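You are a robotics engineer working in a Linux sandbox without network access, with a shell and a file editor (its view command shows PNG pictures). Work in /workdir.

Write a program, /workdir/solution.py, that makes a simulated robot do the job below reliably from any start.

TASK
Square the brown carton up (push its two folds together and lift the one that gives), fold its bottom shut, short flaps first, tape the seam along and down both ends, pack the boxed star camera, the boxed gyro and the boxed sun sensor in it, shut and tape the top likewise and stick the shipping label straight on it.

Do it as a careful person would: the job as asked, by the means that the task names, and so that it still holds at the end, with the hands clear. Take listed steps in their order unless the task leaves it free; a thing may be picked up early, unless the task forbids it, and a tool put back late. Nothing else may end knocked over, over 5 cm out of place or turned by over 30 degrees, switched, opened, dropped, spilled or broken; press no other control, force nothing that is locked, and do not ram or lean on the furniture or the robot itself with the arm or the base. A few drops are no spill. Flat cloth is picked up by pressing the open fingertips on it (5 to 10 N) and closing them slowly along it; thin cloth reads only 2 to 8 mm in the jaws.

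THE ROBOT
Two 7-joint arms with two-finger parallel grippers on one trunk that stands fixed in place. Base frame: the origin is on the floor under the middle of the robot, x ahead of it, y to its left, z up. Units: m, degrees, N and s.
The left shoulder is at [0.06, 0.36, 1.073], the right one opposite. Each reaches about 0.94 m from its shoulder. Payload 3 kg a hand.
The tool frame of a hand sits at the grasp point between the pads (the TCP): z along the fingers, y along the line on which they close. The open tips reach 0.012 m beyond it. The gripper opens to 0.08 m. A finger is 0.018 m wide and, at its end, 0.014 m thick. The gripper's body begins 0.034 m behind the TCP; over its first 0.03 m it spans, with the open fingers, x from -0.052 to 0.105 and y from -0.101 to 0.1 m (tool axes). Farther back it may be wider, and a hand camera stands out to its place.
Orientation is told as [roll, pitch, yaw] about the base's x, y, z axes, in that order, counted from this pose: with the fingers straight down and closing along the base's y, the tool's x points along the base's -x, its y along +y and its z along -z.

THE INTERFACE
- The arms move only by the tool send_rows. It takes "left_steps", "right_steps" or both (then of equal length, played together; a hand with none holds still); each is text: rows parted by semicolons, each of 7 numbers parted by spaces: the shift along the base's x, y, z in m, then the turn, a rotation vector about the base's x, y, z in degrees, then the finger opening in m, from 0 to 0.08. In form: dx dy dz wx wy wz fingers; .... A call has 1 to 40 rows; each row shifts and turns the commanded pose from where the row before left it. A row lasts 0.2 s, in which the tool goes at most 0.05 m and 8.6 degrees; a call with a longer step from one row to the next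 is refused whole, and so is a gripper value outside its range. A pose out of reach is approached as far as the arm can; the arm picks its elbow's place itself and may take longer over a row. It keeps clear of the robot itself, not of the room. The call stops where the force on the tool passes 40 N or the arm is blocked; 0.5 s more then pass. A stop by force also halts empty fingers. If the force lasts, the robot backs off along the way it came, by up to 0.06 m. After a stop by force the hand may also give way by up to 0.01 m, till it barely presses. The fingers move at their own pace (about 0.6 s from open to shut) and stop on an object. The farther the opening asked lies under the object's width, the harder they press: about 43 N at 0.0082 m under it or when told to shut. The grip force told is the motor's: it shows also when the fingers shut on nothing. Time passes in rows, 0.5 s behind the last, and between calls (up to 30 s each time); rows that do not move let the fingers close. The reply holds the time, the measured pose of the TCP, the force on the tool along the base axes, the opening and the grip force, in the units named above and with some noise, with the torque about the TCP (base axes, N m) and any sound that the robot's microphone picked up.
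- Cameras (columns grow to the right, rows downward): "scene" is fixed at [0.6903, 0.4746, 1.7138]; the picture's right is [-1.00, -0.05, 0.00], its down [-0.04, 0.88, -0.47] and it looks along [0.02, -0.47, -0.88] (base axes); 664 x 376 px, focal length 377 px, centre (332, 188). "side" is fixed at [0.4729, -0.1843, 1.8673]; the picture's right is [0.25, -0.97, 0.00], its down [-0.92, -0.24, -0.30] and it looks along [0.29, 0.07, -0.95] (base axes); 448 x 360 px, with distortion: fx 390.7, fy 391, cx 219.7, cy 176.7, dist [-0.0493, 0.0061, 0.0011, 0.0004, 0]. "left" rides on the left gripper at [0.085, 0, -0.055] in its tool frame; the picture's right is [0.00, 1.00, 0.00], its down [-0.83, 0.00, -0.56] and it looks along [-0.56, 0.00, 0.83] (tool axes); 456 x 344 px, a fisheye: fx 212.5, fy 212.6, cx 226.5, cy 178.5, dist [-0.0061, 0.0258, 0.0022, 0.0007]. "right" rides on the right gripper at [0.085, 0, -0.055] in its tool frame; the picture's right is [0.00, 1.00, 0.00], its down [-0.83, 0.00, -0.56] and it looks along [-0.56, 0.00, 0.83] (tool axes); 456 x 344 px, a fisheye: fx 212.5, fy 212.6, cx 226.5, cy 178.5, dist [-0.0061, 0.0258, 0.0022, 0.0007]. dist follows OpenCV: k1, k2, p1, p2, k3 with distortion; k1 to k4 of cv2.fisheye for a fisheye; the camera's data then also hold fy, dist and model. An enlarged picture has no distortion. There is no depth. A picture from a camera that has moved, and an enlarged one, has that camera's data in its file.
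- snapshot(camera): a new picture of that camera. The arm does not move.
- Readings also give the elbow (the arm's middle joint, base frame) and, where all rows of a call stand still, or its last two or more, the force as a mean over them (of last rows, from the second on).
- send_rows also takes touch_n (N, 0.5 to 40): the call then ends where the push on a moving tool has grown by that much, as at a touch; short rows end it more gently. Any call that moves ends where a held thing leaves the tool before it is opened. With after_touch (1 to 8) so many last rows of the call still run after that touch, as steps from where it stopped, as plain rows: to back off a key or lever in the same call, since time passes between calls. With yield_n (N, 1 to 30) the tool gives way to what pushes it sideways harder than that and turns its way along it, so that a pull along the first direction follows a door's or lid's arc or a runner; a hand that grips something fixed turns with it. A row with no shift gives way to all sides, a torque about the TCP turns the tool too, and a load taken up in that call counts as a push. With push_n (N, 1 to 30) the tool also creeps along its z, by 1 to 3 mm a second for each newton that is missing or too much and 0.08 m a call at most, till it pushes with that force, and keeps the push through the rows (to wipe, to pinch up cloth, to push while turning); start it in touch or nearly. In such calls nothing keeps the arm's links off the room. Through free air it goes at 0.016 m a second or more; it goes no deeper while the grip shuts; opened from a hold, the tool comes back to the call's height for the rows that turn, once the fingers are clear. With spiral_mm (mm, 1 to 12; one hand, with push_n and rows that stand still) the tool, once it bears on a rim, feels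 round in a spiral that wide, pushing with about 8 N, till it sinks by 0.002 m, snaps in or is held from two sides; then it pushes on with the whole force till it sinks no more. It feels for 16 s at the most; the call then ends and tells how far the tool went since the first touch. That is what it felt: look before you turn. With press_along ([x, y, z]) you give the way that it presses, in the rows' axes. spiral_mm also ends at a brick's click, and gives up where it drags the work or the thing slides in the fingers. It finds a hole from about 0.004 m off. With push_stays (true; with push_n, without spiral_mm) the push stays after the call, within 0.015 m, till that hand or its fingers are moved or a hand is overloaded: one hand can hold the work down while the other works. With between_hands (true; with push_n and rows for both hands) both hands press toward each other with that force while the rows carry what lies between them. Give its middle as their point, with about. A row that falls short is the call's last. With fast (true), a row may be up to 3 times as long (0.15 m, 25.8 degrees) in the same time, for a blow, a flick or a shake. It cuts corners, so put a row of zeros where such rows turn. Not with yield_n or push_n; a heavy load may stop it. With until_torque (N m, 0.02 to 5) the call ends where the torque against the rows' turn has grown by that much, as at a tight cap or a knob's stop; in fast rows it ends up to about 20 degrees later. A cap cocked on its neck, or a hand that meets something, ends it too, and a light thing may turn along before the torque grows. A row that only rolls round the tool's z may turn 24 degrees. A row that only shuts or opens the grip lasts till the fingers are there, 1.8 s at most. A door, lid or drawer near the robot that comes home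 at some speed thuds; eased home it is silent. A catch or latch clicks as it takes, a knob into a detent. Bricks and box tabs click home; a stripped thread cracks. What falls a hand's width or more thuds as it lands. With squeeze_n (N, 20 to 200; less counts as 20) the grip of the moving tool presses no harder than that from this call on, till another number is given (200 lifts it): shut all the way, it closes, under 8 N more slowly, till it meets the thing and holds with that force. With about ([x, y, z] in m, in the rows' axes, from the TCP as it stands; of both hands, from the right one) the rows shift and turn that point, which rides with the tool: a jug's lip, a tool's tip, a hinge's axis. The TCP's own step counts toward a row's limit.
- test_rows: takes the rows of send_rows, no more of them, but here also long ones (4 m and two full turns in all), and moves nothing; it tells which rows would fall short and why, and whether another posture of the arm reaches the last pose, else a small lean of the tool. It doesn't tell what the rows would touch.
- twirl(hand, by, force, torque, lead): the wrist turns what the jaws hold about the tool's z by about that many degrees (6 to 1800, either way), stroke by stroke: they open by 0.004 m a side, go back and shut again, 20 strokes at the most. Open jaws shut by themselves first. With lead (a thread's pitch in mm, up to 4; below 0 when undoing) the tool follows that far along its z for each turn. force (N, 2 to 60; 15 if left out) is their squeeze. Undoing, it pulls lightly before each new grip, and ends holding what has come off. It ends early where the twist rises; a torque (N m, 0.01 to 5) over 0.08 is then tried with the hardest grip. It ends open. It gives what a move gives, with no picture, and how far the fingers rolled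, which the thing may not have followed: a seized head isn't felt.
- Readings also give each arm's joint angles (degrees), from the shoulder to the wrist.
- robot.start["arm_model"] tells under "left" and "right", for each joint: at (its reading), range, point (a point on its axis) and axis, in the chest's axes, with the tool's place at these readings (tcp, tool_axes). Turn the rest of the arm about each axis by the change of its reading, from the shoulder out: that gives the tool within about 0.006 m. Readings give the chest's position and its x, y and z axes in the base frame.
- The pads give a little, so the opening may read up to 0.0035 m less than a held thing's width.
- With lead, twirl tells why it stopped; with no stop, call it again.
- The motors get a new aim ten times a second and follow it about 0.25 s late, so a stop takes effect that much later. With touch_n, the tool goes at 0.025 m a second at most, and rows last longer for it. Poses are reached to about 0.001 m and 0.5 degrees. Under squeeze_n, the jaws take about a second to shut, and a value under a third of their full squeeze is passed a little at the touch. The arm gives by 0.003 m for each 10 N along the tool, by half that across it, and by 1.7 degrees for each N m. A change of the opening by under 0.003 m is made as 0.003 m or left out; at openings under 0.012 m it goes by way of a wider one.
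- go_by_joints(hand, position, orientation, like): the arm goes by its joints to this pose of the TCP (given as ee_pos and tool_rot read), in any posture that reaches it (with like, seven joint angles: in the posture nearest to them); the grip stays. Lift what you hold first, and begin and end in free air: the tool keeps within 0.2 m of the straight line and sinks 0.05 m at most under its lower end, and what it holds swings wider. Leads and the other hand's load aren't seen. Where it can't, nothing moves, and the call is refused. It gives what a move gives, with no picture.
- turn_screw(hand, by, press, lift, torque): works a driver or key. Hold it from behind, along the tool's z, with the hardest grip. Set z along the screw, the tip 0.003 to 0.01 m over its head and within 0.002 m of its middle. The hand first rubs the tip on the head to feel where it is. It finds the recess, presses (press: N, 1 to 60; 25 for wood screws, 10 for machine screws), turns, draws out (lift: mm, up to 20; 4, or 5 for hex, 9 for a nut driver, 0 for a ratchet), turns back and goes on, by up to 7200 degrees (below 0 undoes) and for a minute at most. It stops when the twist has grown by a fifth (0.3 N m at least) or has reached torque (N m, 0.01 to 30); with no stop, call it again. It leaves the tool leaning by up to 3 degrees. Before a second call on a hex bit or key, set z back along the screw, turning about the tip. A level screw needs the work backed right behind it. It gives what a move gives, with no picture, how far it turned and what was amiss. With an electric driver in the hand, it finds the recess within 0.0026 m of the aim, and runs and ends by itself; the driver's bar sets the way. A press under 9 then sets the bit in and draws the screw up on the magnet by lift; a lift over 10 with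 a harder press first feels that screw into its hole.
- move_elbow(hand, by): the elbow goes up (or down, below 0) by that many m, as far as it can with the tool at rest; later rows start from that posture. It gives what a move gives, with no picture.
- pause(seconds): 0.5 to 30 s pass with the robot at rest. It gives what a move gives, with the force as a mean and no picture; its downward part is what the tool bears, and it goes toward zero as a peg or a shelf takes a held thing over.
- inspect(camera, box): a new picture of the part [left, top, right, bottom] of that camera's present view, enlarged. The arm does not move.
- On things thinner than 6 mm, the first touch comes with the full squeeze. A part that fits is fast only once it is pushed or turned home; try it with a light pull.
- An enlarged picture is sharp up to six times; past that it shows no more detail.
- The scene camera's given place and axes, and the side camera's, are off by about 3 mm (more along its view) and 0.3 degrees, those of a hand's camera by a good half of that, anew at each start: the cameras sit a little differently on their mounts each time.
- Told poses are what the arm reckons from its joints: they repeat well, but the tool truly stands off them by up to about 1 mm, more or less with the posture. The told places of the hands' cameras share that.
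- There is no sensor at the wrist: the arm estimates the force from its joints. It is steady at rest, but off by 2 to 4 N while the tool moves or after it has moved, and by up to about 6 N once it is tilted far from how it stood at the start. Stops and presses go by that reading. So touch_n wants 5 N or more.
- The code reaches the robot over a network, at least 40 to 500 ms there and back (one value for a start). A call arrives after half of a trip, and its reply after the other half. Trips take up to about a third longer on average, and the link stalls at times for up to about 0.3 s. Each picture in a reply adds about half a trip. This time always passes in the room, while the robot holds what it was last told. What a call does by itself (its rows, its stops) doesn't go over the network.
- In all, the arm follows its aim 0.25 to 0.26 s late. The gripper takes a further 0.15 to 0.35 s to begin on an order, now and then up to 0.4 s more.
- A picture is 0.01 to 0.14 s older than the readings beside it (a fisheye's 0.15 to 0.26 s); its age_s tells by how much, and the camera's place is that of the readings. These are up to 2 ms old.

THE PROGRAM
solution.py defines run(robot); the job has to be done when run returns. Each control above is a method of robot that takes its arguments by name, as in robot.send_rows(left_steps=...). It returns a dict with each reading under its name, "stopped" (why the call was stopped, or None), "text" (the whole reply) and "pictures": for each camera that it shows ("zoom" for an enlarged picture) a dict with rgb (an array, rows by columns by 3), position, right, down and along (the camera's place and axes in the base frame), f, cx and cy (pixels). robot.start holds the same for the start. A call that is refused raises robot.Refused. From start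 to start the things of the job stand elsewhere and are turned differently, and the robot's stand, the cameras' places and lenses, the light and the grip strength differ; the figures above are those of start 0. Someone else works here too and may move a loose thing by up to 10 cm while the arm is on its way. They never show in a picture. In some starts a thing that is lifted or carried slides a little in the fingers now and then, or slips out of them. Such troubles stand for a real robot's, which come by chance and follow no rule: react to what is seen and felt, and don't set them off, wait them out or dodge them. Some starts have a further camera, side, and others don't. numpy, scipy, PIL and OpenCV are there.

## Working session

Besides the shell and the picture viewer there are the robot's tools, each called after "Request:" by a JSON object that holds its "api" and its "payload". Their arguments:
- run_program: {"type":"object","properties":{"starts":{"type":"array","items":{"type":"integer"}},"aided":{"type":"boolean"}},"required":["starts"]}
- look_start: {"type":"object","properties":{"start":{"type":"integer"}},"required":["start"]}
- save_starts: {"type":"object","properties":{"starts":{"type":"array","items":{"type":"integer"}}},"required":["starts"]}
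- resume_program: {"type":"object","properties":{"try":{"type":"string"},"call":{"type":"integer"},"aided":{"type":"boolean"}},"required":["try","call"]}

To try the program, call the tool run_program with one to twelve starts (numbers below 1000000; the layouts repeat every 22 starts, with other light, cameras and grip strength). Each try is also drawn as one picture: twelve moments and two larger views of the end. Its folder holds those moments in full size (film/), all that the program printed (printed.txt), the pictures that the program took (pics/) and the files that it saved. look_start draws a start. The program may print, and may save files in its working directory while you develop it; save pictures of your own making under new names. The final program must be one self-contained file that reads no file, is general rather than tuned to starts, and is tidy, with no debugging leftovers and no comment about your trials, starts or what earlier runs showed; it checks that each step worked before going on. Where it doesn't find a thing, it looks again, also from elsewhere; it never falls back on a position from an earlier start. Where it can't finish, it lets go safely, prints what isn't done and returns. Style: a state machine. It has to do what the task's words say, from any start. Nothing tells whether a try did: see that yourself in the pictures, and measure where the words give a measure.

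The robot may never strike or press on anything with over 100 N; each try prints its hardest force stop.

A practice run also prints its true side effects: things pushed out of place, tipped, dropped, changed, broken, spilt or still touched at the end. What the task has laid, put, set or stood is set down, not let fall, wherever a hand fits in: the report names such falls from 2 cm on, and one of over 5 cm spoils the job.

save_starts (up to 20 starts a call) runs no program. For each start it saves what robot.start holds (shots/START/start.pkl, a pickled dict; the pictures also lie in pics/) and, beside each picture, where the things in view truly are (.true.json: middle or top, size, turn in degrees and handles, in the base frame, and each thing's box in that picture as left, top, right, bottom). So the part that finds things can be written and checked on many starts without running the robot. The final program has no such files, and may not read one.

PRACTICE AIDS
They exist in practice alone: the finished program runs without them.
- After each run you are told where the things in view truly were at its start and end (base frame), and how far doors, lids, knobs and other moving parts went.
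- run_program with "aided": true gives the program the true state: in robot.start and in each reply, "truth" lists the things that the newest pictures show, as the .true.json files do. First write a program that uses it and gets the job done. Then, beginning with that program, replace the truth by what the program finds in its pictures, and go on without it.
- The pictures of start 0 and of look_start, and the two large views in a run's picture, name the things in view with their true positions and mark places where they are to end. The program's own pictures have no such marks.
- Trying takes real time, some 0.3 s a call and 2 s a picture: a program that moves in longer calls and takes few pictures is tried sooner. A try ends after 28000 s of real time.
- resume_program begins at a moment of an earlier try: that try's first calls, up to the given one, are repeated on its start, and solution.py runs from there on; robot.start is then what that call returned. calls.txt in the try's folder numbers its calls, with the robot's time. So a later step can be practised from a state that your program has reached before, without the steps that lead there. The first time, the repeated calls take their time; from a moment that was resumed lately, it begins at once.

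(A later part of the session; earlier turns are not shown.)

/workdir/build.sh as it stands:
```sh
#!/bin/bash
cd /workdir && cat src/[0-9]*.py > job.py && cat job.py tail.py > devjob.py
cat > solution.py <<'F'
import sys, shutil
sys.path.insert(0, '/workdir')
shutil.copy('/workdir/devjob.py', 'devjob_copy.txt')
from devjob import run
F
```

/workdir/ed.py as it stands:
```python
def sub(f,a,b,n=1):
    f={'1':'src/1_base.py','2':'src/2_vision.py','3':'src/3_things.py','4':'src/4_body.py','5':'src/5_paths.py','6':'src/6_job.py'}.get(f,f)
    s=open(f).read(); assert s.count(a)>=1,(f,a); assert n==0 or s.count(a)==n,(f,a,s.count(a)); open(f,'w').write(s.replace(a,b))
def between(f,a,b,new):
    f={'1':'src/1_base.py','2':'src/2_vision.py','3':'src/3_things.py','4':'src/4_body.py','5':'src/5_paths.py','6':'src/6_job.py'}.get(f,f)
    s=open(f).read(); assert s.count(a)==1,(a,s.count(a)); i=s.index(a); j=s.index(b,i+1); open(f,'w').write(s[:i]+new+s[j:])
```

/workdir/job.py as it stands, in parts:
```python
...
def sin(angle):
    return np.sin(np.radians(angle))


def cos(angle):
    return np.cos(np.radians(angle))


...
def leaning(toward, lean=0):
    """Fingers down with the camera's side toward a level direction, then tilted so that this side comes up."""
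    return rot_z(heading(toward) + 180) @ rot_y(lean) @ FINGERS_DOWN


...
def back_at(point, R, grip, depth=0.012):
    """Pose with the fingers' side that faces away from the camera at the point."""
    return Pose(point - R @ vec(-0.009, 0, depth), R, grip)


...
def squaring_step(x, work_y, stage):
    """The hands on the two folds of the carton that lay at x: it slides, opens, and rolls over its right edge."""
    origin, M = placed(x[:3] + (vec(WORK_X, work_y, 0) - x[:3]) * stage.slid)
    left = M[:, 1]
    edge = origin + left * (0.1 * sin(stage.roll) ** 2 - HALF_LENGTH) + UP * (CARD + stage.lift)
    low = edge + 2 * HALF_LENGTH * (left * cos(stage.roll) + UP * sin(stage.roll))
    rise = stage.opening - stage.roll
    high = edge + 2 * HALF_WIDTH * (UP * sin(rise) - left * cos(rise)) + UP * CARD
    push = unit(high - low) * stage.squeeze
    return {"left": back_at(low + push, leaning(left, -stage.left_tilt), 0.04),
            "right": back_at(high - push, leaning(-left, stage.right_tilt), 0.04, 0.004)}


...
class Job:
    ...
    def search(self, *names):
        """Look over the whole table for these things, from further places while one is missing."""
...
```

Request:
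{"api": "run_program", "payload": {"starts": [4,29,110,239,451,885,891], "aided": true}}

```text
start 4: the program ran to its end; ended at 113 s after 69 calls; force stops 0; side effects: none; picture: runs/084_start4/film.png
truly, at the start (base frame, m): brown carton middle [0.689, 0.081, 0.742], turned -82.0 degrees; boxed star camera middle [0.615, -0.478, 0.761], turned 3.0 degrees; brown carton inside top [0.645, 0.075, 0.818], turned -82.0 degrees; boxed gyro middle [0.706, 0.288, 0.76], turned 153.0 degrees; boxed sun sensor middle [0.817, 0.308, 0.756], turned -20.0 degrees; shipping label middle [0.689, 0.419, 0.815], turned -85.0 degrees; brown carton back bottom flap middle [0.623, -0.08, 0.751], turned to 0.0 degrees (shut 90.0, open 0.0); brown carton back wall middle [0.711, -0.067, 0.751], turned to 178.0 degrees (shut 90.0, open 0.0); red tape gun middle [0.71, -0.309, 0.769], turned 8.0 degrees; brown carton front bottom flap middle [0.601, 0.068, 0.742], turned to 0.0 degrees (shut 90.0, open 0.0); brown carton back top flap middle [0.799, -0.054, 0.751], turned to 0.0 degrees (shut 90.0, open 0.0); brown carton left bottom flap middle [0.6, 0.103, 0.748], turned to 0.0 degrees (shut 90.0, open 0.0); brown carton left wall middle [0.684, 0.116, 0.748], turned to 2.0 degrees (shut 90.0, open 0.0); label feeder middle [0.715, 0.422, 0.777], turned -85.0 degrees; brown carton front top flap middle [0.777, 0.094, 0.742], turned to 0.0 degrees (shut 90.0, open 0.0); brown carton left top flap middle [0.768, 0.128, 0.748], turned to 0.0 degrees (shut 90.0, open 0.0)
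truly, at the end (base frame, m): boxed star camera middle [0.615, -0.478, 0.761], turned 3.0 degrees; brown carton inside top [0.614, 0.021, 0.818], turned -90.0 degrees; boxed gyro middle [0.581, 0.541, 0.76], turned 135.0 degrees; boxed sun sensor middle [0.817, 0.308, 0.756], turned -20.0 degrees; shipping label middle [0.689, 0.419, 0.815], turned -85.0 degrees; brown carton back bottom flap middle [0.57, -0.009, 0.893], turned to 0.0 degrees (shut 90.0, open 0.0); brown carton back wall middle [0.659, -0.009, 0.893], turned to 101.4 degrees (shut 90.0, open 0.0); brown carton right bottom flap middle [0.574, -0.106, 0.817], turned to -0.0 degrees (shut 90.0, open 0.0); brown carton left bottom flap middle [0.574, 0.118, 0.818], turned to 0.0 degrees (shut 90.0, open 0.0); brown carton right wall middle [0.658, -0.106, 0.817], turned to 78.6 degrees (shut 90.0, open 0.0); brown carton left wall middle [0.659, 0.118, 0.818], turned to 78.6 degrees (shut 90.0, open 0.0); brown carton back top flap middle [0.747, -0.009, 0.893], turned to 0.0 degrees (shut 90.0, open 0.0); brown carton right top flap middle [0.743, -0.106, 0.817], turned to -0.0 degrees (shut 90.0, open 0.0); brown carton left top flap middle [0.744, 0.118, 0.818], turned to 0.0 degrees (shut 90.0, open 0.0); label feeder middle [0.715, 0.422, 0.777], turned -85.0 degrees; red tape gun middle [0.708, -0.369, 0.769], turned 0.0 degrees
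truly, parts that move: brown carton back bottom flap turns from 90 (shut) to 0 (open) degrees: 0 at the start, 0 to 0 on the way, 0 at the end; brown carton back wall turns from 90 (shut) to 0 (open) degrees: 178 at the start, 46.7 to 178 on the way, 101.4 at the end; brown carton front bottom flap turns from 90 (shut) to 0 (open) degrees: 0 at the start, 0 to 0 on the way, 0 at the end; brown carton back top flap turns from 90 (shut) to 0 (open) degrees: 0 at the start, 0 to 0 on the way, 0 at the end; brown carton left bottom flap turns from 90 (shut) to 0 (open) degrees: 0 at the start, 0 to 0 on the way, 0 at the end; brown carton left wall turns from 90 (shut) to 0 (open) degrees: 2 at the start, 2 to 133.3 on the way, 78.6 at the end; brown carton front top flap turns from 90 (shut) to 0 (open) degrees: 0 at the start, 0 to 0 on the way, 0 at the end; brown carton left top flap turns from 90 (shut) to 0 (open) degrees: 0 at the start, 0 to 0 on the way, 0 at the end
last state tip_over t=111

start 29: the program ran to its end; ended at 99 s after 69 calls; force stops 0; side effects: none; picture: runs/084_start29/film.png
truly, at the start (base frame, m): boxed star camera middle [0.712, -0.475, 0.761], turned -122.0 degrees; brown carton inside top [0.67, 0.09, 0.818], turned -110.0 degrees; boxed gyro middle [0.719, 0.429, 0.76], turned -85.0 degrees; boxed sun sensor middle [0.717, 0.262, 0.756], turned 105.0 degrees; shipping label middle [0.846, 0.463, 0.815], turned -110.0 degrees; brown carton back bottom flap middle [0.577, -0.036, 0.751], turned to 0.0 degrees (shut 90.0, open 0.0); brown carton right bottom flap middle [0.569, -0.07, 0.744], turned to -0.0 degrees (shut 90.0, open 0.0); brown carton back wall middle [0.661, -0.066, 0.751], turned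 to 178.0 degrees (shut 90.0, open 0.0); brown carton right wall middle [0.649, -0.099, 0.744], turned to 2.0 degrees (shut 90.0, open 0.0); brown carton right top flap middle [0.729, -0.128, 0.744], turned to -0.0 degrees (shut 90.0, open 0.0); brown carton back top flap middle [0.744, -0.096, 0.751], turned to 0.0 degrees (shut 90.0, open 0.0); brown carton front bottom flap middle [0.629, 0.105, 0.742], turned to 0.0 degrees (shut 90.0, open 0.0); red tape gun middle [0.8, -0.242, 0.769], turned 27.0 degrees; brown carton left bottom flap middle [0.644, 0.137, 0.748], turned to 0.0 degrees (shut 90.0, open 0.0); brown carton left wall middle [0.724, 0.108, 0.748], turned to 2.0 degrees (shut 90.0, open 0.0); brown carton front top flap middle [0.796, 0.045, 0.742], turned to 0.0 degrees (shut 90.0, open 0.0)
truly, at the end (base frame, m): brown carton middle [0.662, 0.025, 0.742], turned -90.0 degrees; boxed star camera middle [0.712, -0.475, 0.761], turned -122.0 degrees; brown carton inside top [0.617, 0.025, 0.818], turned -90.0 degrees; boxed gyro middle [0.7, 0.447, 0.76], turned -136.0 degrees; boxed sun sensor middle [0.717, 0.262, 0.756], turned 105.0 degrees; shipping label middle [0.846, 0.463, 0.815], turned -110.0 degrees; brown carton back bottom flap middle [0.573, -0.009, 0.891], turned to 0.0 degrees (shut 90.0, open 0.0); brown carton back wall middle [0.662, -0.009, 0.891], turned to 103.2 degrees (shut 90.0, open 0.0); brown carton right bottom flap middle [0.577, -0.104, 0.816], turned to -0.0 degrees (shut 90.0, open 0.0); brown carton left bottom flap middle [0.577, 0.12, 0.817], turned to 0.0 degrees (shut 90.0, open 0.0); brown carton right wall middle [0.662, -0.104, 0.816], turned to 76.8 degrees (shut 90.0, open 0.0); brown carton left wall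 middle [0.662, 0.12, 0.817], turned to 76.8 degrees (shut 90.0, open 0.0); brown carton back top flap middle [0.751, -0.009, 0.891], turned to 0.0 degrees (shut 90.0, open 0.0); brown carton right top flap middle [0.747, -0.104, 0.816], turned to -0.0 degrees (shut 90.0, open 0.0); brown carton left top flap middle [0.747, 0.12, 0.817], turned to 0.0 degrees (shut 90.0, open 0.0); brown carton front bottom flap middle [0.573, 0.025, 0.742], turned to 0.7 degrees (shut 90.0, open 0.0)
truly, parts that move: brown carton back bottom flap turns from 90 (shut) to 0 (open) degrees: 0 at the start, 0 to 0 on the way, 0 at the end; brown carton right bottom flap turns from 90 (shut) to 0 (open) degrees: -0 at the start, -0 to -0 on the way, -0 at the end; brown carton back wall turns from 90 (shut) to 0 (open) degrees: 178 at the start, 46.8 to 178 on the way, 103.2 at the end; brown carton right wall turns from 90 (shut) to 0 (open) degrees: 2 at the start, 2 to 133.2 on the way, 76.8 at the end; brown carton right top flap turns from 90 (shut) to 0 (open) degrees: -0 at the start, -0 to -0 on the way, -0 at the end; brown carton back top flap turns from 90 (shut) to 0 (open) degrees: 0 at the start, 0 to 0 on the way, 0 at the end; brown carton front bottom flap turns from 90 (shut) to 0 (open) degrees: 0 at the start, 0 to 0.7 on the way, 0.7 at the end; brown carton left bottom flap turns from 90 (shut) to 0 (open) degrees: 0 at the start, 0 to 0 on the way, 0 at the end
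last state tip_over t=99

start 110: the program ran to its end; ended at 130 s after 82 calls; force stops 0; side effects: none; picture: runs/084_start110/film.png
truly, at the start (base frame, m): brown carton middle [0.746, 0.009, 0.742], turned -93.0 degrees; boxed star camera middle [0.8, -0.554, 0.761], turned -23.0 degrees; brown carton inside top [0.701, 0.011, 0.818], turned -93.0 degrees; boxed gyro middle [0.612, 0.324, 0.76], turned -6.0 degrees; boxed sun sensor middle [0.602, 0.224, 0.756], turned -90.0 degrees; shipping label middle [0.844, 0.329, 0.815], turned -66.0 degrees; brown carton back bottom flap middle [0.65, -0.137, 0.751], turned to 0.0 degrees (shut 90.0, open 0.0); brown carton back wall middle [0.739, -0.141, 0.751], turned to 178.0 degrees (shut 90.0, open 0.0); red tape gun middle [0.76, -0.35, 0.769], turned -7.0 degrees; brown carton left bottom flap middle [0.663, 0.048, 0.748], turned to 0.0 degrees (shut 90.0, open 0.0); label feeder middle [0.868, 0.339, 0.777], turned -66.0 degrees; brown carton front bottom flap middle [0.657, 0.013, 0.742], turned to 0.0 degrees (shut 90.0, open 0.0); brown carton back top flap middle [0.828, -0.145, 0.751], turned to 0.0 degrees (shut 90.0, open 0.0); brown carton left wall middle [0.747, 0.044, 0.748], turned to 2.0 degrees (shut 90.0, open 0.0); brown carton left top flap middle [0.832, 0.04, 0.748], turned to 0.0 degrees (shut 90.0, open 0.0)
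truly, at the end (base frame, m): boxed star camera middle [0.8, -0.554, 0.761], turned -23.0 degrees; brown carton inside top [0.617, 0.024, 0.818], turned -90.0 degrees; boxed gyro middle [0.618, 0.387, 0.76], turned -1.0 degrees; boxed sun sensor middle [0.738, 0.49, 0.756], turned -91.0 degrees; shipping label middle [0.844, 0.329, 0.815], turned -66.0 degrees; brown carton back bottom flap middle [0.572, -0.006, 0.893], turned to 0.0 degrees (shut 90.0, open 0.0); brown carton back wall middle [0.661, -0.006, 0.893], turned to 101.4 degrees (shut 90.0, open 0.0); brown carton right bottom flap middle [0.576, -0.103, 0.817], turned to -0.0 degrees (shut 90.0, open 0.0); brown carton left bottom flap middle [0.576, 0.121, 0.818], turned to 0.0 degrees (shut 90.0, open 0.0); brown carton right wall middle [0.661, -0.103, 0.817], turned to 78.6 degrees (shut 90.0, open 0.0); brown carton left wall middle [0.661, 0.121, 0.818], turned to 78.6 degrees (shut 90.0, open 0.0); brown carton back top flap middle [0.75, -0.006, 0.893], turned to 0.0 degrees (shut 90.0, open 0.0); brown carton right top flap middle [0.746, -0.103, 0.817], turned to -0.0 degrees (shut 90.0, open 0.0); brown carton left top flap middle [0.746, 0.121, 0.818], turned to 0.0 degrees (shut 90.0, open 0.0); brown carton front bottom flap middle [0.572, 0.024, 0.742], turned to 0.0 degrees (shut 90.0, open 0.0)
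truly, parts that move: brown carton back bottom flap turns from 90 (shut) to 0 (open) degrees: 0 at the start, 0 to 0 on the way, 0 at the end; brown carton back wall turns from 90 (shut) to 0 (open) degrees: 178 at the start, 46.7 to 178 on the way, 101.4 at the end; brown carton left bottom flap turns from 90 (shut) to 0 (open) degrees: 0 at the start, 0 to 0 on the way, 0 at the end; brown carton front bottom flap turns from 90 (shut) to 0 (open) degrees: 0 at the start, 0 to 0 on the way, 0 at the end; brown carton back top flap turns from 90 (shut) to 0 (open) degrees: 0 at the start, 0 to 0 on the way, 0 at the end; brown carton left wall turns from 90 (shut) to 0 (open) degrees: 2 at the start, 2 to 133.3 on the way, 78.6 at the end; brown carton left top flap turns from 90 (shut) to 0 (open) degrees: 0 at the start, 0 to 0 on the way, 0 at the end; brown carton front top flap turns from 90 (shut) to 0 (open) degrees: 0 at the start, 0 to 0 on the way, 0 at the end
last state tip_over t=129

start 239: the program ran to its end; ended at 178 s after 96 calls; force stops 0; side effects: none; picture: runs/084_start239/film.png
truly, at the start (base frame, m): boxed star camera middle [0.909, -0.531, 0.761], turned -16.0 degrees; brown carton inside top [0.671, 0.002, 0.818], turned -101.0 degrees; boxed gyro middle [0.71, 0.211, 0.76], turned 39.0 degrees; boxed sun sensor middle [0.863, 0.158, 0.756], turned 69.0 degrees; shipping label middle [0.832, 0.331, 0.815], turned -122.0 degrees; brown carton back bottom flap middle [0.598, -0.136, 0.751], turned to 0.0 degrees (shut 90.0, open 0.0); brown carton back wall middle [0.685, -0.154, 0.751], turned to 178.0 degrees (shut 90.0, open 0.0); red tape gun middle [0.743, -0.358, 0.769], turned -4.0 degrees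; brown carton back top flap middle [0.772, -0.171, 0.751], turned to 0.0 degrees (shut 90.0, open 0.0); brown carton front bottom flap middle [0.627, 0.011, 0.742], turned to 0.0 degrees (shut 90.0, open 0.0); brown carton left bottom flap middle [0.638, 0.045, 0.748], turned to 0.0 degrees (shut 90.0, open 0.0); label feeder middle [0.854, 0.317, 0.777], turned -122.0 degrees; brown carton left wall middle [0.722, 0.028, 0.748], turned to 2.0 degrees (shut 90.0, open 0.0); brown carton front top flap middle [0.802, -0.024, 0.742], turned to 0.0 degrees (shut 90.0, open 0.0); brown carton left top flap middle [0.805, 0.011, 0.748], turned to 0.0 degrees (shut 90.0, open 0.0)
truly, at the end (base frame, m): boxed star camera middle [0.781, -0.59, 0.761], turned 0.0 degrees; brown carton inside top [0.617, 0.025, 0.818], turned -90.0 degrees; boxed gyro middle [0.698, 0.382, 0.76], turned 0.0 degrees; boxed sun sensor middle [0.581, 0.485, 0.756], turned 45.0 degrees; shipping label middle [0.832, 0.331, 0.815], turned -122.0 degrees; brown carton back bottom flap middle [0.573, -0.002, 0.893], turned to 0.0 degrees (shut 90.0, open 0.0); brown carton back wall middle [0.662, -0.002, 0.893], turned to 100.4 degrees (shut 90.0, open 0.0); brown carton right bottom flap middle [0.577, -0.101, 0.817], turned to -0.0 degrees (shut 90.0, open 0.0); brown carton left bottom flap middle [0.577, 0.123, 0.818], turned to 0.0 degrees (shut 90.0, open 0.0); brown carton right wall middle [0.662, -0.101, 0.817], turned to 79.6 degrees (shut 90.0, open 0.0); brown carton left wall middle [0.662, 0.123, 0.818], turned to 79.6 degrees (shut 90.0, open 0.0); brown carton back top flap middle [0.751, -0.002, 0.893], turned to 0.0 degrees (shut 90.0, open 0.0); brown carton right top flap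 middle [0.747, -0.101, 0.817], turned to -0.0 degrees (shut 90.0, open 0.0); brown carton left top flap middle [0.747, 0.123, 0.818], turned to 0.0 degrees (shut 90.0, open 0.0)
truly, parts that move: brown carton back bottom flap turns from 90 (shut) to 0 (open) degrees: 0 at the start, 0 to 0 on the way, 0 at the end; brown carton back wall turns from 90 (shut) to 0 (open) degrees: 178 at the start, 46.7 to 178 on the way, 100.4 at the end; brown carton back top flap turns from 90 (shut) to 0 (open) degrees: 0 at the start, 0 to 0 on the way, 0 at the end; brown carton front bottom flap turns from 90 (shut) to 0 (open) degrees: 0 at the start, 0 to 0.3 on the way, 0.3 at the end; brown carton left bottom flap turns from 90 (shut) to 0 (open) degrees: 0 at the start, 0 to 0 on the way, 0 at the end; brown carton left wall turns from 90 (shut) to 0 (open) degrees: 2 at the start, 2 to 133.3 on the way, 79.6 at the end; brown carton front top flap turns from 90 (shut) to 0 (open) degrees: 0 at the start, 0 to 0 on the way, 0 at the end; brown carton left top flap turns from 90 (shut) to 0 (open) degrees: 0 at the start, 0 to 0 on the way, 0 at the end
last state tip_over t=176

start 451: the program ran to its end; ended at 149 s after 83 calls; force stops 0; side effects: none; picture: runs/084_start451/film.png
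truly, at the start (base frame, m): boxed star camera middle [0.705, -0.443, 0.761], turned 97.0 degrees; brown carton inside top [0.692, 0.115, 0.818], turned -90.0 degrees; boxed gyro middle [0.738, 0.281, 0.76], turned -35.0 degrees; boxed sun sensor middle [0.914, 0.247, 0.756], turned -46.0 degrees; shipping label middle [0.792, 0.43, 0.815], turned -90.0 degrees; brown carton left bottom flap middle [0.652, 0.15, 0.748], turned to 0.0 degrees (shut 90.0, open 0.0); label feeder middle [0.818, 0.43, 0.777], turned -90.0 degrees; brown carton back bottom flap middle [0.648, -0.035, 0.751], turned to 0.0 degrees (shut 90.0, open 0.0); brown carton front bottom flap middle [0.648, 0.115, 0.742], turned to 0.0 degrees (shut 90.0, open 0.0); brown carton left wall middle [0.737, 0.15, 0.748], turned to 2.0 degrees (shut 90.0, open 0.0)
truly, at the end (base frame, m): boxed star camera middle [0.705, -0.443, 0.761], turned 97.0 degrees; brown carton inside top [0.618, 0.024, 0.818], turned -90.0 degrees; boxed gyro middle [0.621, 0.381, 0.76], turned -45.0 degrees; boxed sun sensor middle [0.659, 0.554, 0.756], turned -90.0 degrees; shipping label middle [0.792, 0.43, 0.815], turned -90.0 degrees; brown carton back bottom flap middle [0.574, -0.018, 0.89], turned to 0.0 degrees (shut 90.0, open 0.0); brown carton back wall middle [0.663, -0.018, 0.89], turned to 106.1 degrees (shut 90.0, open 0.0); brown carton right bottom flap middle [0.578, -0.109, 0.815], turned to -0.0 degrees (shut 90.0, open 0.0); brown carton left bottom flap middle [0.577, 0.115, 0.816], turned to 0.0 degrees (shut 90.0, open 0.0); brown carton right wall middle [0.663, -0.109, 0.815], turned to 73.9 degrees (shut 90.0, open 0.0); brown carton back top flap middle [0.752, -0.017, 0.89], turned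 to 0.0 degrees (shut 90.0, open 0.0); brown carton left wall middle [0.662, 0.115, 0.816], turned to 73.9 degrees (shut 90.0, open 0.0); brown carton right top flap middle [0.748, -0.108, 0.815], turned to -0.0 degrees (shut 90.0, open 0.0); brown carton left top flap middle [0.747, 0.115, 0.816], turned to 0.0 degrees (shut 90.0, open 0.0); brown carton front bottom flap middle [0.574, 0.023, 0.742], turned to 0.1 degrees (shut 90.0, open 0.0)
truly, parts that move: brown carton left bottom flap turns from 90 (shut) to 0 (open) degrees: 0 at the start, 0 to 0 on the way, 0 at the end; brown carton back bottom flap turns from 90 (shut) to 0 (open) degrees: 0 at the start, 0 to 0 on the way, 0 at the end; brown carton front bottom flap turns from 90 (shut) to 0 (open) degrees: 0 at the start, 0 to 0.2 on the way, 0.1 at the end; brown carton left wall turns from 90 (shut) to 0 (open) degrees: 2 at the start, 2 to 132.9 on the way, 73.9 at the end; brown carton back wall turns from 90 (shut) to 0 (open) degrees: 178 at the start, 47.1 to 178 on the way, 106.1 at the end; brown carton left top flap turns from 90 (shut) to 0 (open) degrees: 0 at the start, 0 to 0 on the way, 0 at the end; brown carton front top flap turns from 90 (shut) to 0 (open) degrees: 0 at the start, 0 to 0 on the way, 0 at the end; brown carton back top flap turns from 90 (shut) to 0 (open) degrees: 0 at the start, 0 to 0 on the way, 0 at the end
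last state tip_over t=148

start 885: the program ran to its end; ended at 113 s after 82 calls; force stops 0; side effects: none; picture: runs/084_start885/film.png
truly, at the start (base frame, m): boxed star camera middle [0.713, -0.509, 0.761], turned -102.0 degrees; brown carton inside top [0.676, -0.002, 0.818], turned -106.0 degrees; boxed gyro middle [0.67, 0.225, 0.76], turned 157.0 degrees; boxed sun sensor middle [0.782, 0.215, 0.756], turned -156.0 degrees; shipping label middle [0.711, 0.378, 0.815], turned -78.0 degrees; label feeder middle [0.736, 0.383, 0.777], turned -78.0 degrees; brown carton back bottom flap middle [0.592, -0.134, 0.751], turned to 0.0 degrees (shut 90.0, open 0.0); brown carton back wall middle [0.678, -0.158, 0.751], turned to 178.0 degrees (shut 90.0, open 0.0); brown carton left bottom flap middle [0.647, 0.043, 0.748], turned to 0.0 degrees (shut 90.0, open 0.0); brown carton front bottom flap middle [0.633, 0.01, 0.742], turned to 0.0 degrees (shut 90.0, open 0.0); brown carton left wall middle [0.729, 0.02, 0.748], turned to 2.0 degrees (shut 90.0, open 0.0); brown carton back top flap middle [0.763, -0.183, 0.751], turned to 0.0 degrees (shut 90.0, open 0.0); red tape gun middle [0.719, -0.36, 0.769], turned 6.0 degrees; brown carton left top flap middle [0.81, -0.004, 0.748], turned to 0.0 degrees (shut 90.0, open 0.0); brown carton front top flap middle [0.804, -0.039, 0.742], turned to 0.0 degrees (shut 90.0, open 0.0)
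truly, at the end (base frame, m): boxed star camera middle [0.713, -0.509, 0.761], turned -102.0 degrees; brown carton inside top [0.615, 0.022, 0.818], turned -90.0 degrees; boxed gyro middle [0.579, 0.352, 0.76], turned 180.0 degrees; boxed sun sensor middle [0.579, 0.491, 0.756], turned -135.0 degrees; shipping label middle [0.711, 0.378, 0.815], turned -78.0 degrees; brown carton back bottom flap middle [0.571, -0.014, 0.891], turned to 0.0 degrees (shut 90.0, open 0.0); brown carton back wall middle [0.66, -0.014, 0.891], turned to 103.8 degrees (shut 90.0, open 0.0); brown carton right bottom flap middle [0.575, -0.108, 0.816], turned to -0.0 degrees (shut 90.0, open 0.0); brown carton left bottom flap middle [0.575, 0.116, 0.817], turned to 0.0 degrees (shut 90.0, open 0.0); brown carton right wall middle [0.66, -0.108, 0.816], turned to 76.2 degrees (shut 90.0, open 0.0); brown carton back top flap middle [0.749, -0.013, 0.891], turned to 0.0 degrees (shut 90.0, open 0.0); brown carton left wall middle [0.66, 0.116, 0.817], turned to 76.2 degrees (shut 90.0, open 0.0); brown carton right top flap middle [0.745, -0.107, 0.816], turned to -0.0 degrees (shut 90.0, open 0.0); brown carton left top flap middle [0.745, 0.116, 0.817], turned to 0.0 degrees (shut 90.0, open 0.0); label feeder middle [0.736, 0.383, 0.777], turned -78.0 degrees
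truly, parts that move: brown carton back bottom flap turns from 90 (shut) to 0 (open) degrees: 0 at the start, 0 to 0 on the way, 0 at the end; brown carton back wall turns from 90 (shut) to 0 (open) degrees: 178 at the start, 46.8 to 178 on the way, 103.8 at the end; brown carton left bottom flap turns from 90 (shut) to 0 (open) degrees: 0 at the start, 0 to 0 on the way, 0 at the end; brown carton front bottom flap turns from 90 (shut) to 0 (open) degrees: 0 at the start, 0 to 0.1 on the way, 0 at the end; brown carton left wall turns from 90 (shut) to 0 (open) degrees: 2 at the start, 2 to 133.2 on the way, 76.2 at the end; brown carton back top flap turns from 90 (shut) to 0 (open) degrees: 0 at the start, 0 to 0 on the way, 0 at the end; brown carton left top flap turns from 90 (shut) to 0 (open) degrees: 0 at the start, 0 to 0 on the way, 0 at the end; brown carton front top flap turns from 90 (shut) to 0 (open) degrees: 0 at the start, 0 to 0 on the way, 0 at the end
last state tip_over t=112

start 891: the program ran to its end; ended at 126 s after 83 calls; force stops 0; side effects: none; picture: runs/084_start891/film.png
truly, at the start (base frame, m): brown carton middle [0.737, 0.115, 0.742], turned -90.0 degrees; boxed star camera middle [0.705, -0.443, 0.761], turned 97.0 degrees; brown carton inside top [0.692, 0.115, 0.818], turned -90.0 degrees; boxed gyro middle [0.738, 0.281, 0.76], turned -35.0 degrees; boxed sun sensor middle [0.914, 0.247, 0.756], turned -46.0 degrees; shipping label middle [0.792, 0.43, 0.815], turned -90.0 degrees; brown carton back bottom flap middle [0.648, -0.035, 0.751], turned to 0.0 degrees (shut 90.0, open 0.0); red tape gun middle [0.751, -0.248, 0.769], turned 5.0 degrees; brown carton back wall middle [0.737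, -0.035, 0.751], turned to 178.0 degrees (shut 90.0, open 0.0); brown carton left bottom flap middle [0.652, 0.15, 0.748], turned to 0.0 degrees (shut 90.0, open 0.0); brown carton back top flap middle [0.826, -0.035, 0.751], turned to 0.0 degrees (shut 90.0, open 0.0); brown carton front bottom flap middle [0.648, 0.115, 0.742], turned to 0.0 degrees (shut 90.0, open 0.0); label feeder middle [0.818, 0.43, 0.777], turned -90.0 degrees
truly, at the end (base frame, m): brown carton middle [0.661, 0.023, 0.742], turned -90.0 degrees; boxed star camera middle [0.705, -0.443, 0.761], turned 97.0 degrees; brown carton inside top [0.616, 0.023, 0.818], turned -90.0 degrees; boxed gyro middle [0.62, 0.381, 0.76], turned -45.0 degrees; boxed sun sensor middle [0.741, 0.591, 0.756], turned 0.0 degrees; shipping label middle [0.792, 0.43, 0.815], turned -90.0 degrees; brown carton back bottom flap middle [0.572, -0.014, 0.891], turned to 0.0 degrees (shut 90.0, open 0.0); brown carton back wall middle [0.661, -0.014, 0.891], turned to 104.2 degrees (shut 90.0, open 0.0); brown carton right bottom flap middle [0.576, -0.107, 0.816], turned to -0.0 degrees (shut 90.0, open 0.0); brown carton left bottom flap middle [0.576, 0.116, 0.817], turned to 0.0 degrees (shut 90.0, open 0.0); brown carton right wall middle [0.661, -0.107, 0.816], turned to 75.8 degrees (shut 90.0, open 0.0); brown carton back top flap middle [0.75, -0.014, 0.891], turned to 0.0 degrees (shut 90.0, open 0.0); brown carton left wall middle [0.661, 0.116, 0.817], turned to 75.8 degrees (shut 90.0, open 0.0); brown carton right top flap middle [0.746, -0.107, 0.816], turned to -0.0 degrees (shut 90.0, open 0.0); brown carton left top flap middle [0.746, 0.116, 0.817], turned to 0.0 degrees (shut 90.0, open 0.0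); brown carton front bottom flap middle [0.572, 0.023, 0.742], turned to 0.1 degrees (shut 90.0, open 0.0)
truly, parts that move: brown carton back bottom flap turns from 90 (shut) to 0 (open) degrees: 0 at the start, 0 to 0 on the way, 0 at the end; brown carton back wall turns from 90 (shut) to 0 (open) degrees: 178 at the start, 46.9 to 178 on the way, 104.2 at the end; brown carton left bottom flap turns from 90 (shut) to 0 (open) degrees: 0 at the start, 0 to 0 on the way, 0 at the end; brown carton back top flap turns from 90 (shut) to 0 (open) degrees: 0 at the start, 0 to 0 on the way, 0 at the end; brown carton front bottom flap turns from 90 (shut) to 0 (open) degrees: 0 at the start, 0 to 0.1 on the way, 0.1 at the end; brown carton left wall turns from 90 (shut) to 0 (open) degrees: 2 at the start, 2 to 133.1 on the way, 75.8 at the end; brown carton left top flap turns from 90 (shut) to 0 (open) degrees: 0 at the start, 0 to 0 on the way, 0 at the end; brown carton front top flap turns from 90 (shut) to 0 (open) degrees: 0 at the start, 0 to 0 on the way, 0 at the end
last state tip_over t=125
```

```bash
cd /workdir; for r in 110 239 885; do echo == $r; grep -A1 "square_up:" runs/084_start$r/log.txt | grep -v "^--" | tail -60 | paste - - | python3 -c "
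import sys,re,math
for l in sys.stdin:
    m=re.search(r'L \[(.*?)\] F\[(.*?)\].*R \[(.*?)\] F\[(.*?)\]',l); t=re.search(r'carton \[(.*?)\] y\S+ t(\S+)',l); lw=re.search(r'lw=(\S+)',l)
    if not m: continue
    e=''
    if t and t[2]!='None':
        c=eval(t[1]); a=math.radians(float(t[2])); e='edge %.3f %.3f roll %s'%(c[1]-.113*math.cos(a),c[2]-.113*math.sin(a),t[2])
    print(m[1][7:],'|',m[2],'|',m[3][7:],'|',m[4],'|',e,lw and lw[1])
"; done
```

```text
== 110
1456 0.7535 |  2 1 -1 | 0.2512 0.7577 | 1 2 0 | edge -0.093 0.742 roll 0 2.0
0.141 0.7534 |  1 19 2 |  -0.2469 0.7577 |  1 -16 4 | edge -0.093 0.742 roll 0 2.0
0.1429 0.786  |  1 3 -3 | 0.1602 0.8904 |  0 -1 1 | edge -0.092 0.742 roll 9 74.2
0.1425 0.7996 |  0 1 -2 |  -0.1442 0.8976 |  1 -2 0 | edge -0.089 0.742 roll 13 83.6
0.1434 0.8119 |  0 1 -2 |  -0.1287 0.9035 | 2 2 0 | edge -0.086 0.743 roll 16 91.0
1433 0.8273 |  0 1 -3 |  -0.1198 0.9057 |  1 -1 0 | edge -0.080 0.744 roll 20 96.9
0.1426 0.8438 |  1 0 -2 | 0.1092 0.9079 | -2 0 0 | edge -0.074 0.744 roll 25 103.4
1415 0.8596 |  2 1 -2 |  -0.099 0.9101 | -1 0 1 | edge -0.068 0.745 roll 29 109.5
0.1396 0.8747 |  0 2 -2 |  -0.0869 0.9119 |  1 0 -1 | edge -0.061 0.746 roll 34 116.2
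0.1377 0.8873 | 1 0 1 |  -0.079 0.9115 | 2 0 0 | edge -0.048 0.739 roll 40 118.4
0.1353 0.8995 | 1 0 0 |  -0.0707 0.9121 |  2 -2 2 | edge -0.039 0.740 roll 44 122.5
0.1321 0.9104 |  0 1 -2 |  -0.0622 0.9125 | 2 0 4 | edge -0.032 0.739 roll 48 127.7
0.128 0.9208 | -1 1 -3 | -0.0539 0.9127 |  2 -1 4 | edge -0.022 0.738 roll 53 133.3
0.1336 0.91  | -1 5 3 |  -0.0616 0.9112 |  2 -2 4 | edge -0.030 0.739 roll 48 127.4
0.1361 0.8941 | 1 4 2 |  -0.0698 0.909  | 0 1 4 | edge -0.042 0.739 roll 43 124.7
.1403 0.8785 | -1 5 3 |  -0.0776 0.9086 |  0 -1 4 | edge -0.052 0.740 roll 37 119.7
0.1408 0.8612 | 2 2 1 |  -0.0849 0.9059 | -1 0 2 | edge -0.064 0.739 roll 32 116.1
0.1429 0.8472 | 2 3 0 |  -0.0907 0.9061 |  0 -1 4 | edge -0.069 0.739 roll 28 111.7
0.1445 0.8322 |  2 4 -1 |  -0.0942 0.9064 | -3 1 5 | edge -0.076 0.741 roll 23 107.9
1453 0.8168 | 1 4 0 |  -0.0973 0.9069 | -1 -2 7 | edge -0.080 0.740 roll 19 104.0
0.1464 0.801  | 1 5 0 |  -0.1  0.907  |  0 -3 8 | edge -0.084 0.740 roll 15 99.9
0.1474 0.7962 | 0 6 0 |  -0.1038 0.9067 | -1 0 6 | edge -0.084 0.742 roll 13 97.3
0.147 0.7903 | 1 5 1 |  -0.1078 0.9065 | -1 -1 7 | edge -0.086 0.741 roll 12 94.7
0.1477 0.7844 | 0 4 0 |  -0.1111 0.9058 |  0 1 10 | edge -0.086 0.741 roll 10 92.0
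0.1466 0.7794 |  2 3 -1 |  -0.1149 0.9057 | -1 0 8 | edge -0.089 0.740 roll 9 89.8
0.1488 0.7764 |  1 -1 -1 |  -0.1227 0.9045 | -1 1 -1 | edge -0.089 0.742 roll 7 85.4
0.153 0.7752 |  1 -2 0 |  -0.1302 0.9055 | 0 1 0 | edge -0.089 0.742 roll 0 79.0
0.1577 0.7728 |  2 -2 -1 |  -0.1382 0.9073 | 0 2 0 | edge -0.089 0.742 roll 0 78.6
0.163 0.7715 |  1 -2 -1 |  -0.1458 0.9087 |  0 0 -1 | edge -0.089 0.742 roll 0 78.6
0.1868 0.8111 |  1 -2 0 |  -0.1715 0.9488 | 1 0 0 | edge -0.089 0.742 roll 0 78.6
== 239
0.1451 0.7538 |  0 0 -1 |  -0.2522 0.7572 | 0 2 0 | edge -0.094 0.742 roll 0 2.0
.1399 0.7547 | -2 18 1 |  -0.2478 0.7574 |  2 -17 2 | edge -0.093 0.742 roll 0 2.0
0.1418 0.7874 | -2 1 -4 |  -0.1608 0.8905 |  1 -2 1 | edge -0.092 0.742 roll 9 74.4
0.1427 0.7997 |  0 2 -4 |  -0.1453 0.8978 | 1 0 0 | edge -0.089 0.742 roll 13 82.9
0.1429 0.812  |  0 3 -1 |  -0.1293 0.9034 |  1 -2 0 | edge -0.085 0.740 roll 17 90.9
0.1421 0.8294 |  0 1 -3 |  -0.1209 0.9059 |  0 -2 1 | edge -0.080 0.743 roll 21 97.1
0.142 0.8454 |  1 3 -1 |  -0.1102 0.9076 | 0 0 1 | edge -0.074 0.740 roll 26 103.4
0.1408 0.8608 | -1 2 -1 | 0.0991 0.9112 |  2 -1 1 | edge -0.065 0.740 roll 31 106.1
0.1394 0.8755 |  0 4 -3 |  -0.0879 0.9137 | -1 -1 4 | edge -0.055 0.739 roll 36 111.4
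0.1378 0.8885 | -1 4 -1 |  -0.0806 0.9133 |  1 -1 3 | edge -0.048 0.739 roll 40 116.4
0.1344 0.9004 | -1 3 -2 |  -0.072 0.9122 |  0 -1 3 | edge -0.039 0.740 roll 44 122.4
0.1308 0.9117 |  1 2 -2 |  -0.0634 0.9122 | 1 0 3 | edge -0.030 0.739 roll 49 128.0
0.1275 0.9216 |  0 2 -4 |  -0.0544 0.913  |  1 -2 4 | edge -0.021 0.739 roll 53 133.3
0.134 0.9117 | 0 6 2 |  -0.0625 0.9113 | 1 0 3 | edge -0.026 0.739 roll 49 127.0
.1367 0.8959 | -1 5 3 |  -0.0707 0.9085 | 0 0 3 | edge -0.041 0.739 roll 43 124.2
0.1378 0.878  |  0 1 -1 |  -0.0784 0.907  | 0 1 1 | edge -0.055 0.739 roll 37 120.8
1405 0.8622 |  2 2 -2 |  -0.0865 0.9059 | 1 1 0 | edge -0.063 0.739 roll 32 115.6
0.1418 0.8481 | 0 5 0 |  -0.0916 0.9062 | -1 0 2 | edge -0.070 0.740 roll 28 111.7
0.1443 0.8331 | 0 5 0 |  -0.095 0.9063 | -1 -1 5 | edge -0.075 0.741 roll 23 107.7
0.1449 0.8181 | -1 8 -1 | 0.0986 0.9068 | 0 0 8 | edge -0.080 0.741 roll 19 103.8
0.1464 0.8023 | 1 7 0 |  -0.1017 0.9067 | 0 0 8 | edge -0.083 0.741 roll 15 99.5
0.1464 0.7972 | 0 7 0 |  -0.1054 0.9066 | -2 0 7 | edge -0.085 0.740 roll 14 97.2
0.147 0.7914 |  1 7 -2 |  -0.1088 0.9063 | -1 0 9 | edge -0.086 0.741 roll 12 94.5
0.1465 0.7855 | -1 8 0 |  -0.1118 0.9061 |  0 -2 8 | edge -0.087 0.741 roll 10 92.4
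0.1465 0.7803 | 1 6 0 |  -0.1159 0.9056 |  0 -2 9 | edge -0.088 0.741 roll 9 89.7
0.1485 0.778  | 0 1 1 |  -0.1243 0.9043 |  0 -1 2 | edge -0.088 0.740 roll 8 85.1
0.1527 0.7763 | -1 1 -2 |  -0.1306 0.9056 | 0 0 0 | edge -0.088 0.742 roll 0 79.6
0.1574 0.7742 |  1 1 -1 |  -0.1391 0.9072 | 1 0 1 | edge -0.088 0.742 roll 0 79.6
0.1623 0.7722 | -1 -1 -1 |  -0.1469 0.908  | 0 2 0 | edge -0.088 0.742 roll 0 79.6
0.187 0.8128 |  0 1 -1 |  -0.1722 0.9488 | 1 0 1 | edge -0.088 0.742 roll 0 79.6
== 885
0.1458 0.7547 | -2 0 1 |  -0.2521 0.758  |  2 0 -1 | edge -0.094 0.742 roll 0 2.0
0.1406 0.7541 | -3 21 2 |  -0.2477 0.758  |  0 -20 1 | edge -0.093 0.742 roll 0 2.0
0.142 0.7869 | -4 2 -1 |  -0.1604 0.8909 |  0 -4 -1 | edge -0.093 0.742 roll 9 74.7
0.143 0.8003 | -2 0 -2 |  -0.145 0.8983 |  1 -4 -1 | edge -0.088 0.742 roll 13 82.6
0.1428 0.8124 | -1 1 -2 |  -0.1293 0.9042 |  0 -4 0 | edge -0.086 0.743 roll 16 91.2
0.1425 0.8282 |  0 2 -2 |  -0.1204 0.9057 |  1 -4 0 | edge -0.080 0.743 roll 21 97.4
1421 0.8446 | -2 2 -2 |  -0.1104 0.9089 |  0 -3 -1 | edge -0.074 0.744 roll 25 103.2
0.1404 0.8607 | -2 1 -1 |  -0.0991 0.9105 |  1 -3 -2 | edge -0.068 0.745 roll 30 110.2
0.1393 0.8759 | -2 0 -3 |  -0.088 0.9118 |  0 -3 0 | edge -0.061 0.746 roll 34 116.1
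0.1373 0.8887 | -1 3 -2 |  -0.0798 0.9131 |  0 -2 0 | edge -0.049 0.739 roll 40 117.1
1345 0.9006 | -1 3 -2 |  -0.0712 0.913  |  0 -4 1 | edge -0.040 0.740 roll 44 122.5
0.1314 0.9113 | -2 1 -3 |  -0.0624 0.9129 | -1 -3 4 | edge -0.032 0.739 roll 48 127.7
1276 0.9216 | -2 1 -4 |  -0.0538 0.9142 |  1 -4 3 | edge -0.022 0.739 roll 53 133.2
0.1345 0.9107 | -4 7 6 |  -0.0618 0.9119 |  1 -2 4 | edge -0.029 0.739 roll 48 126.5
0.1382 0.8965 | -2 6 3 |  -0.0706 0.9099 |  0 -1 0 | edge -0.040 0.739 roll 43 122.9
0.1409 0.8809 | -1 6 6 |  -0.0785 0.9091 | 0 0 5 | edge -0.050 0.739 roll 38 118.9
0.1401 0.8615 | -2 2 1 |  -0.086 0.9059 | 3 0 1 | edge -0.065 0.739 roll 32 116.2
0.142 0.8471 | -4 2 -1 |  -0.0908 0.9064 | -1 -1 3 | edge -0.072 0.741 roll 27 112.1
0.1445 0.8332 | -2 1 1 |  -0.0946 0.9064 | 3 0 2 | edge -0.076 0.741 roll 23 108.1
0.1454 0.8179 | 0 4 0 |  -0.0986 0.9068 | 0 0 3 | edge -0.081 0.740 roll 19 104.0
0.1463 0.802  | -2 4 1 |  -0.1011 0.9069 | 1 0 7 | edge -0.084 0.740 roll 15 99.9
0.1467 0.797  | -4 4 3 |  -0.1047 0.9066 |  0 -2 7 | edge -0.085 0.742 roll 13 97.5
0.1464 0.7907 | -1 5 0 |  -0.1084 0.9063 |  2 -1 6 | edge -0.087 0.741 roll 12 94.9
0.1464 0.786  | -1 4 1 |  -0.1122 0.9062 |  1 -1 6 | edge -0.088 0.741 roll 10 92.6
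0.1464 0.7803 | -3 5 2 |  -0.1153 0.9056 |  1 -2 6 | edge -0.089 0.740 roll 9 90.1
0.1481 0.7777 | -1 -1 0 |  -0.1234 0.9045 | 0 0 0 | edge -0.090 0.742 roll 7 85.6
0.153 0.7761 | 0 0 1 |  -0.1313 0.9059 | 2 1 1 | edge -0.091 0.742 roll 0 76.5
0.1576 0.7739 | -1 -2 -2 |  -0.1385 0.9078 |  1 1 -1 | edge -0.091 0.742 roll 0 76.2
0.1621 0.7725 | -2 -2 2 |  -0.1467 0.9089 | 1 0 1 | edge -0.091 0.742 roll 0 76.2
0.1873 0.8119 | -1 0 0 |  -0.172 0.9488 |  1 -1 1 | edge -0.091 0.742 roll 0 76.2
```

```bash
cd /workdir && python3 - <<'E'
from ed import *
sub('5','''    return {"left": back_at(low + push, leaning(left, -stage.left_tilt), 0.04),
''','''    depth = np.interp(stage.roll, (0, 15), (0.012, 0.005))
    return {"left": back_at(low + push, leaning(left, -stage.left_tilt), 0.04, depth),
''')
E
./build.sh; cat > t91.sh <<'E'
for r in "$@"; do echo == $r; grep -A1 "square_up:" runs/$r/log.txt | grep -v "^--" | tail -58 | paste - - | python3 -c "
import sys,re,math
for l in sys.stdin:
    m=re.search(r'L \[(.*?)\] F\[(.*?)\].*R \[(.*?)\] F\[(.*?)\]',l); t=re.search(r'carton \[(.*?)\] y\S+ t(\S+)',l); lw=re.search(r'lw=(\S+)',l)
    if not m: continue
    e=''
    if t and t[2]!='None':
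        c=eval(t[1]); a=math.radians(float(t[2])); e='edge %.3f %.3f roll %s'%(c[1]-.113*math.cos(a),c[2]-.113*math.sin(a),t[2])
    print(m[2],'|',m[4],'|',e,lw and lw[1])
"; done
E
```

```text
(no output)
```

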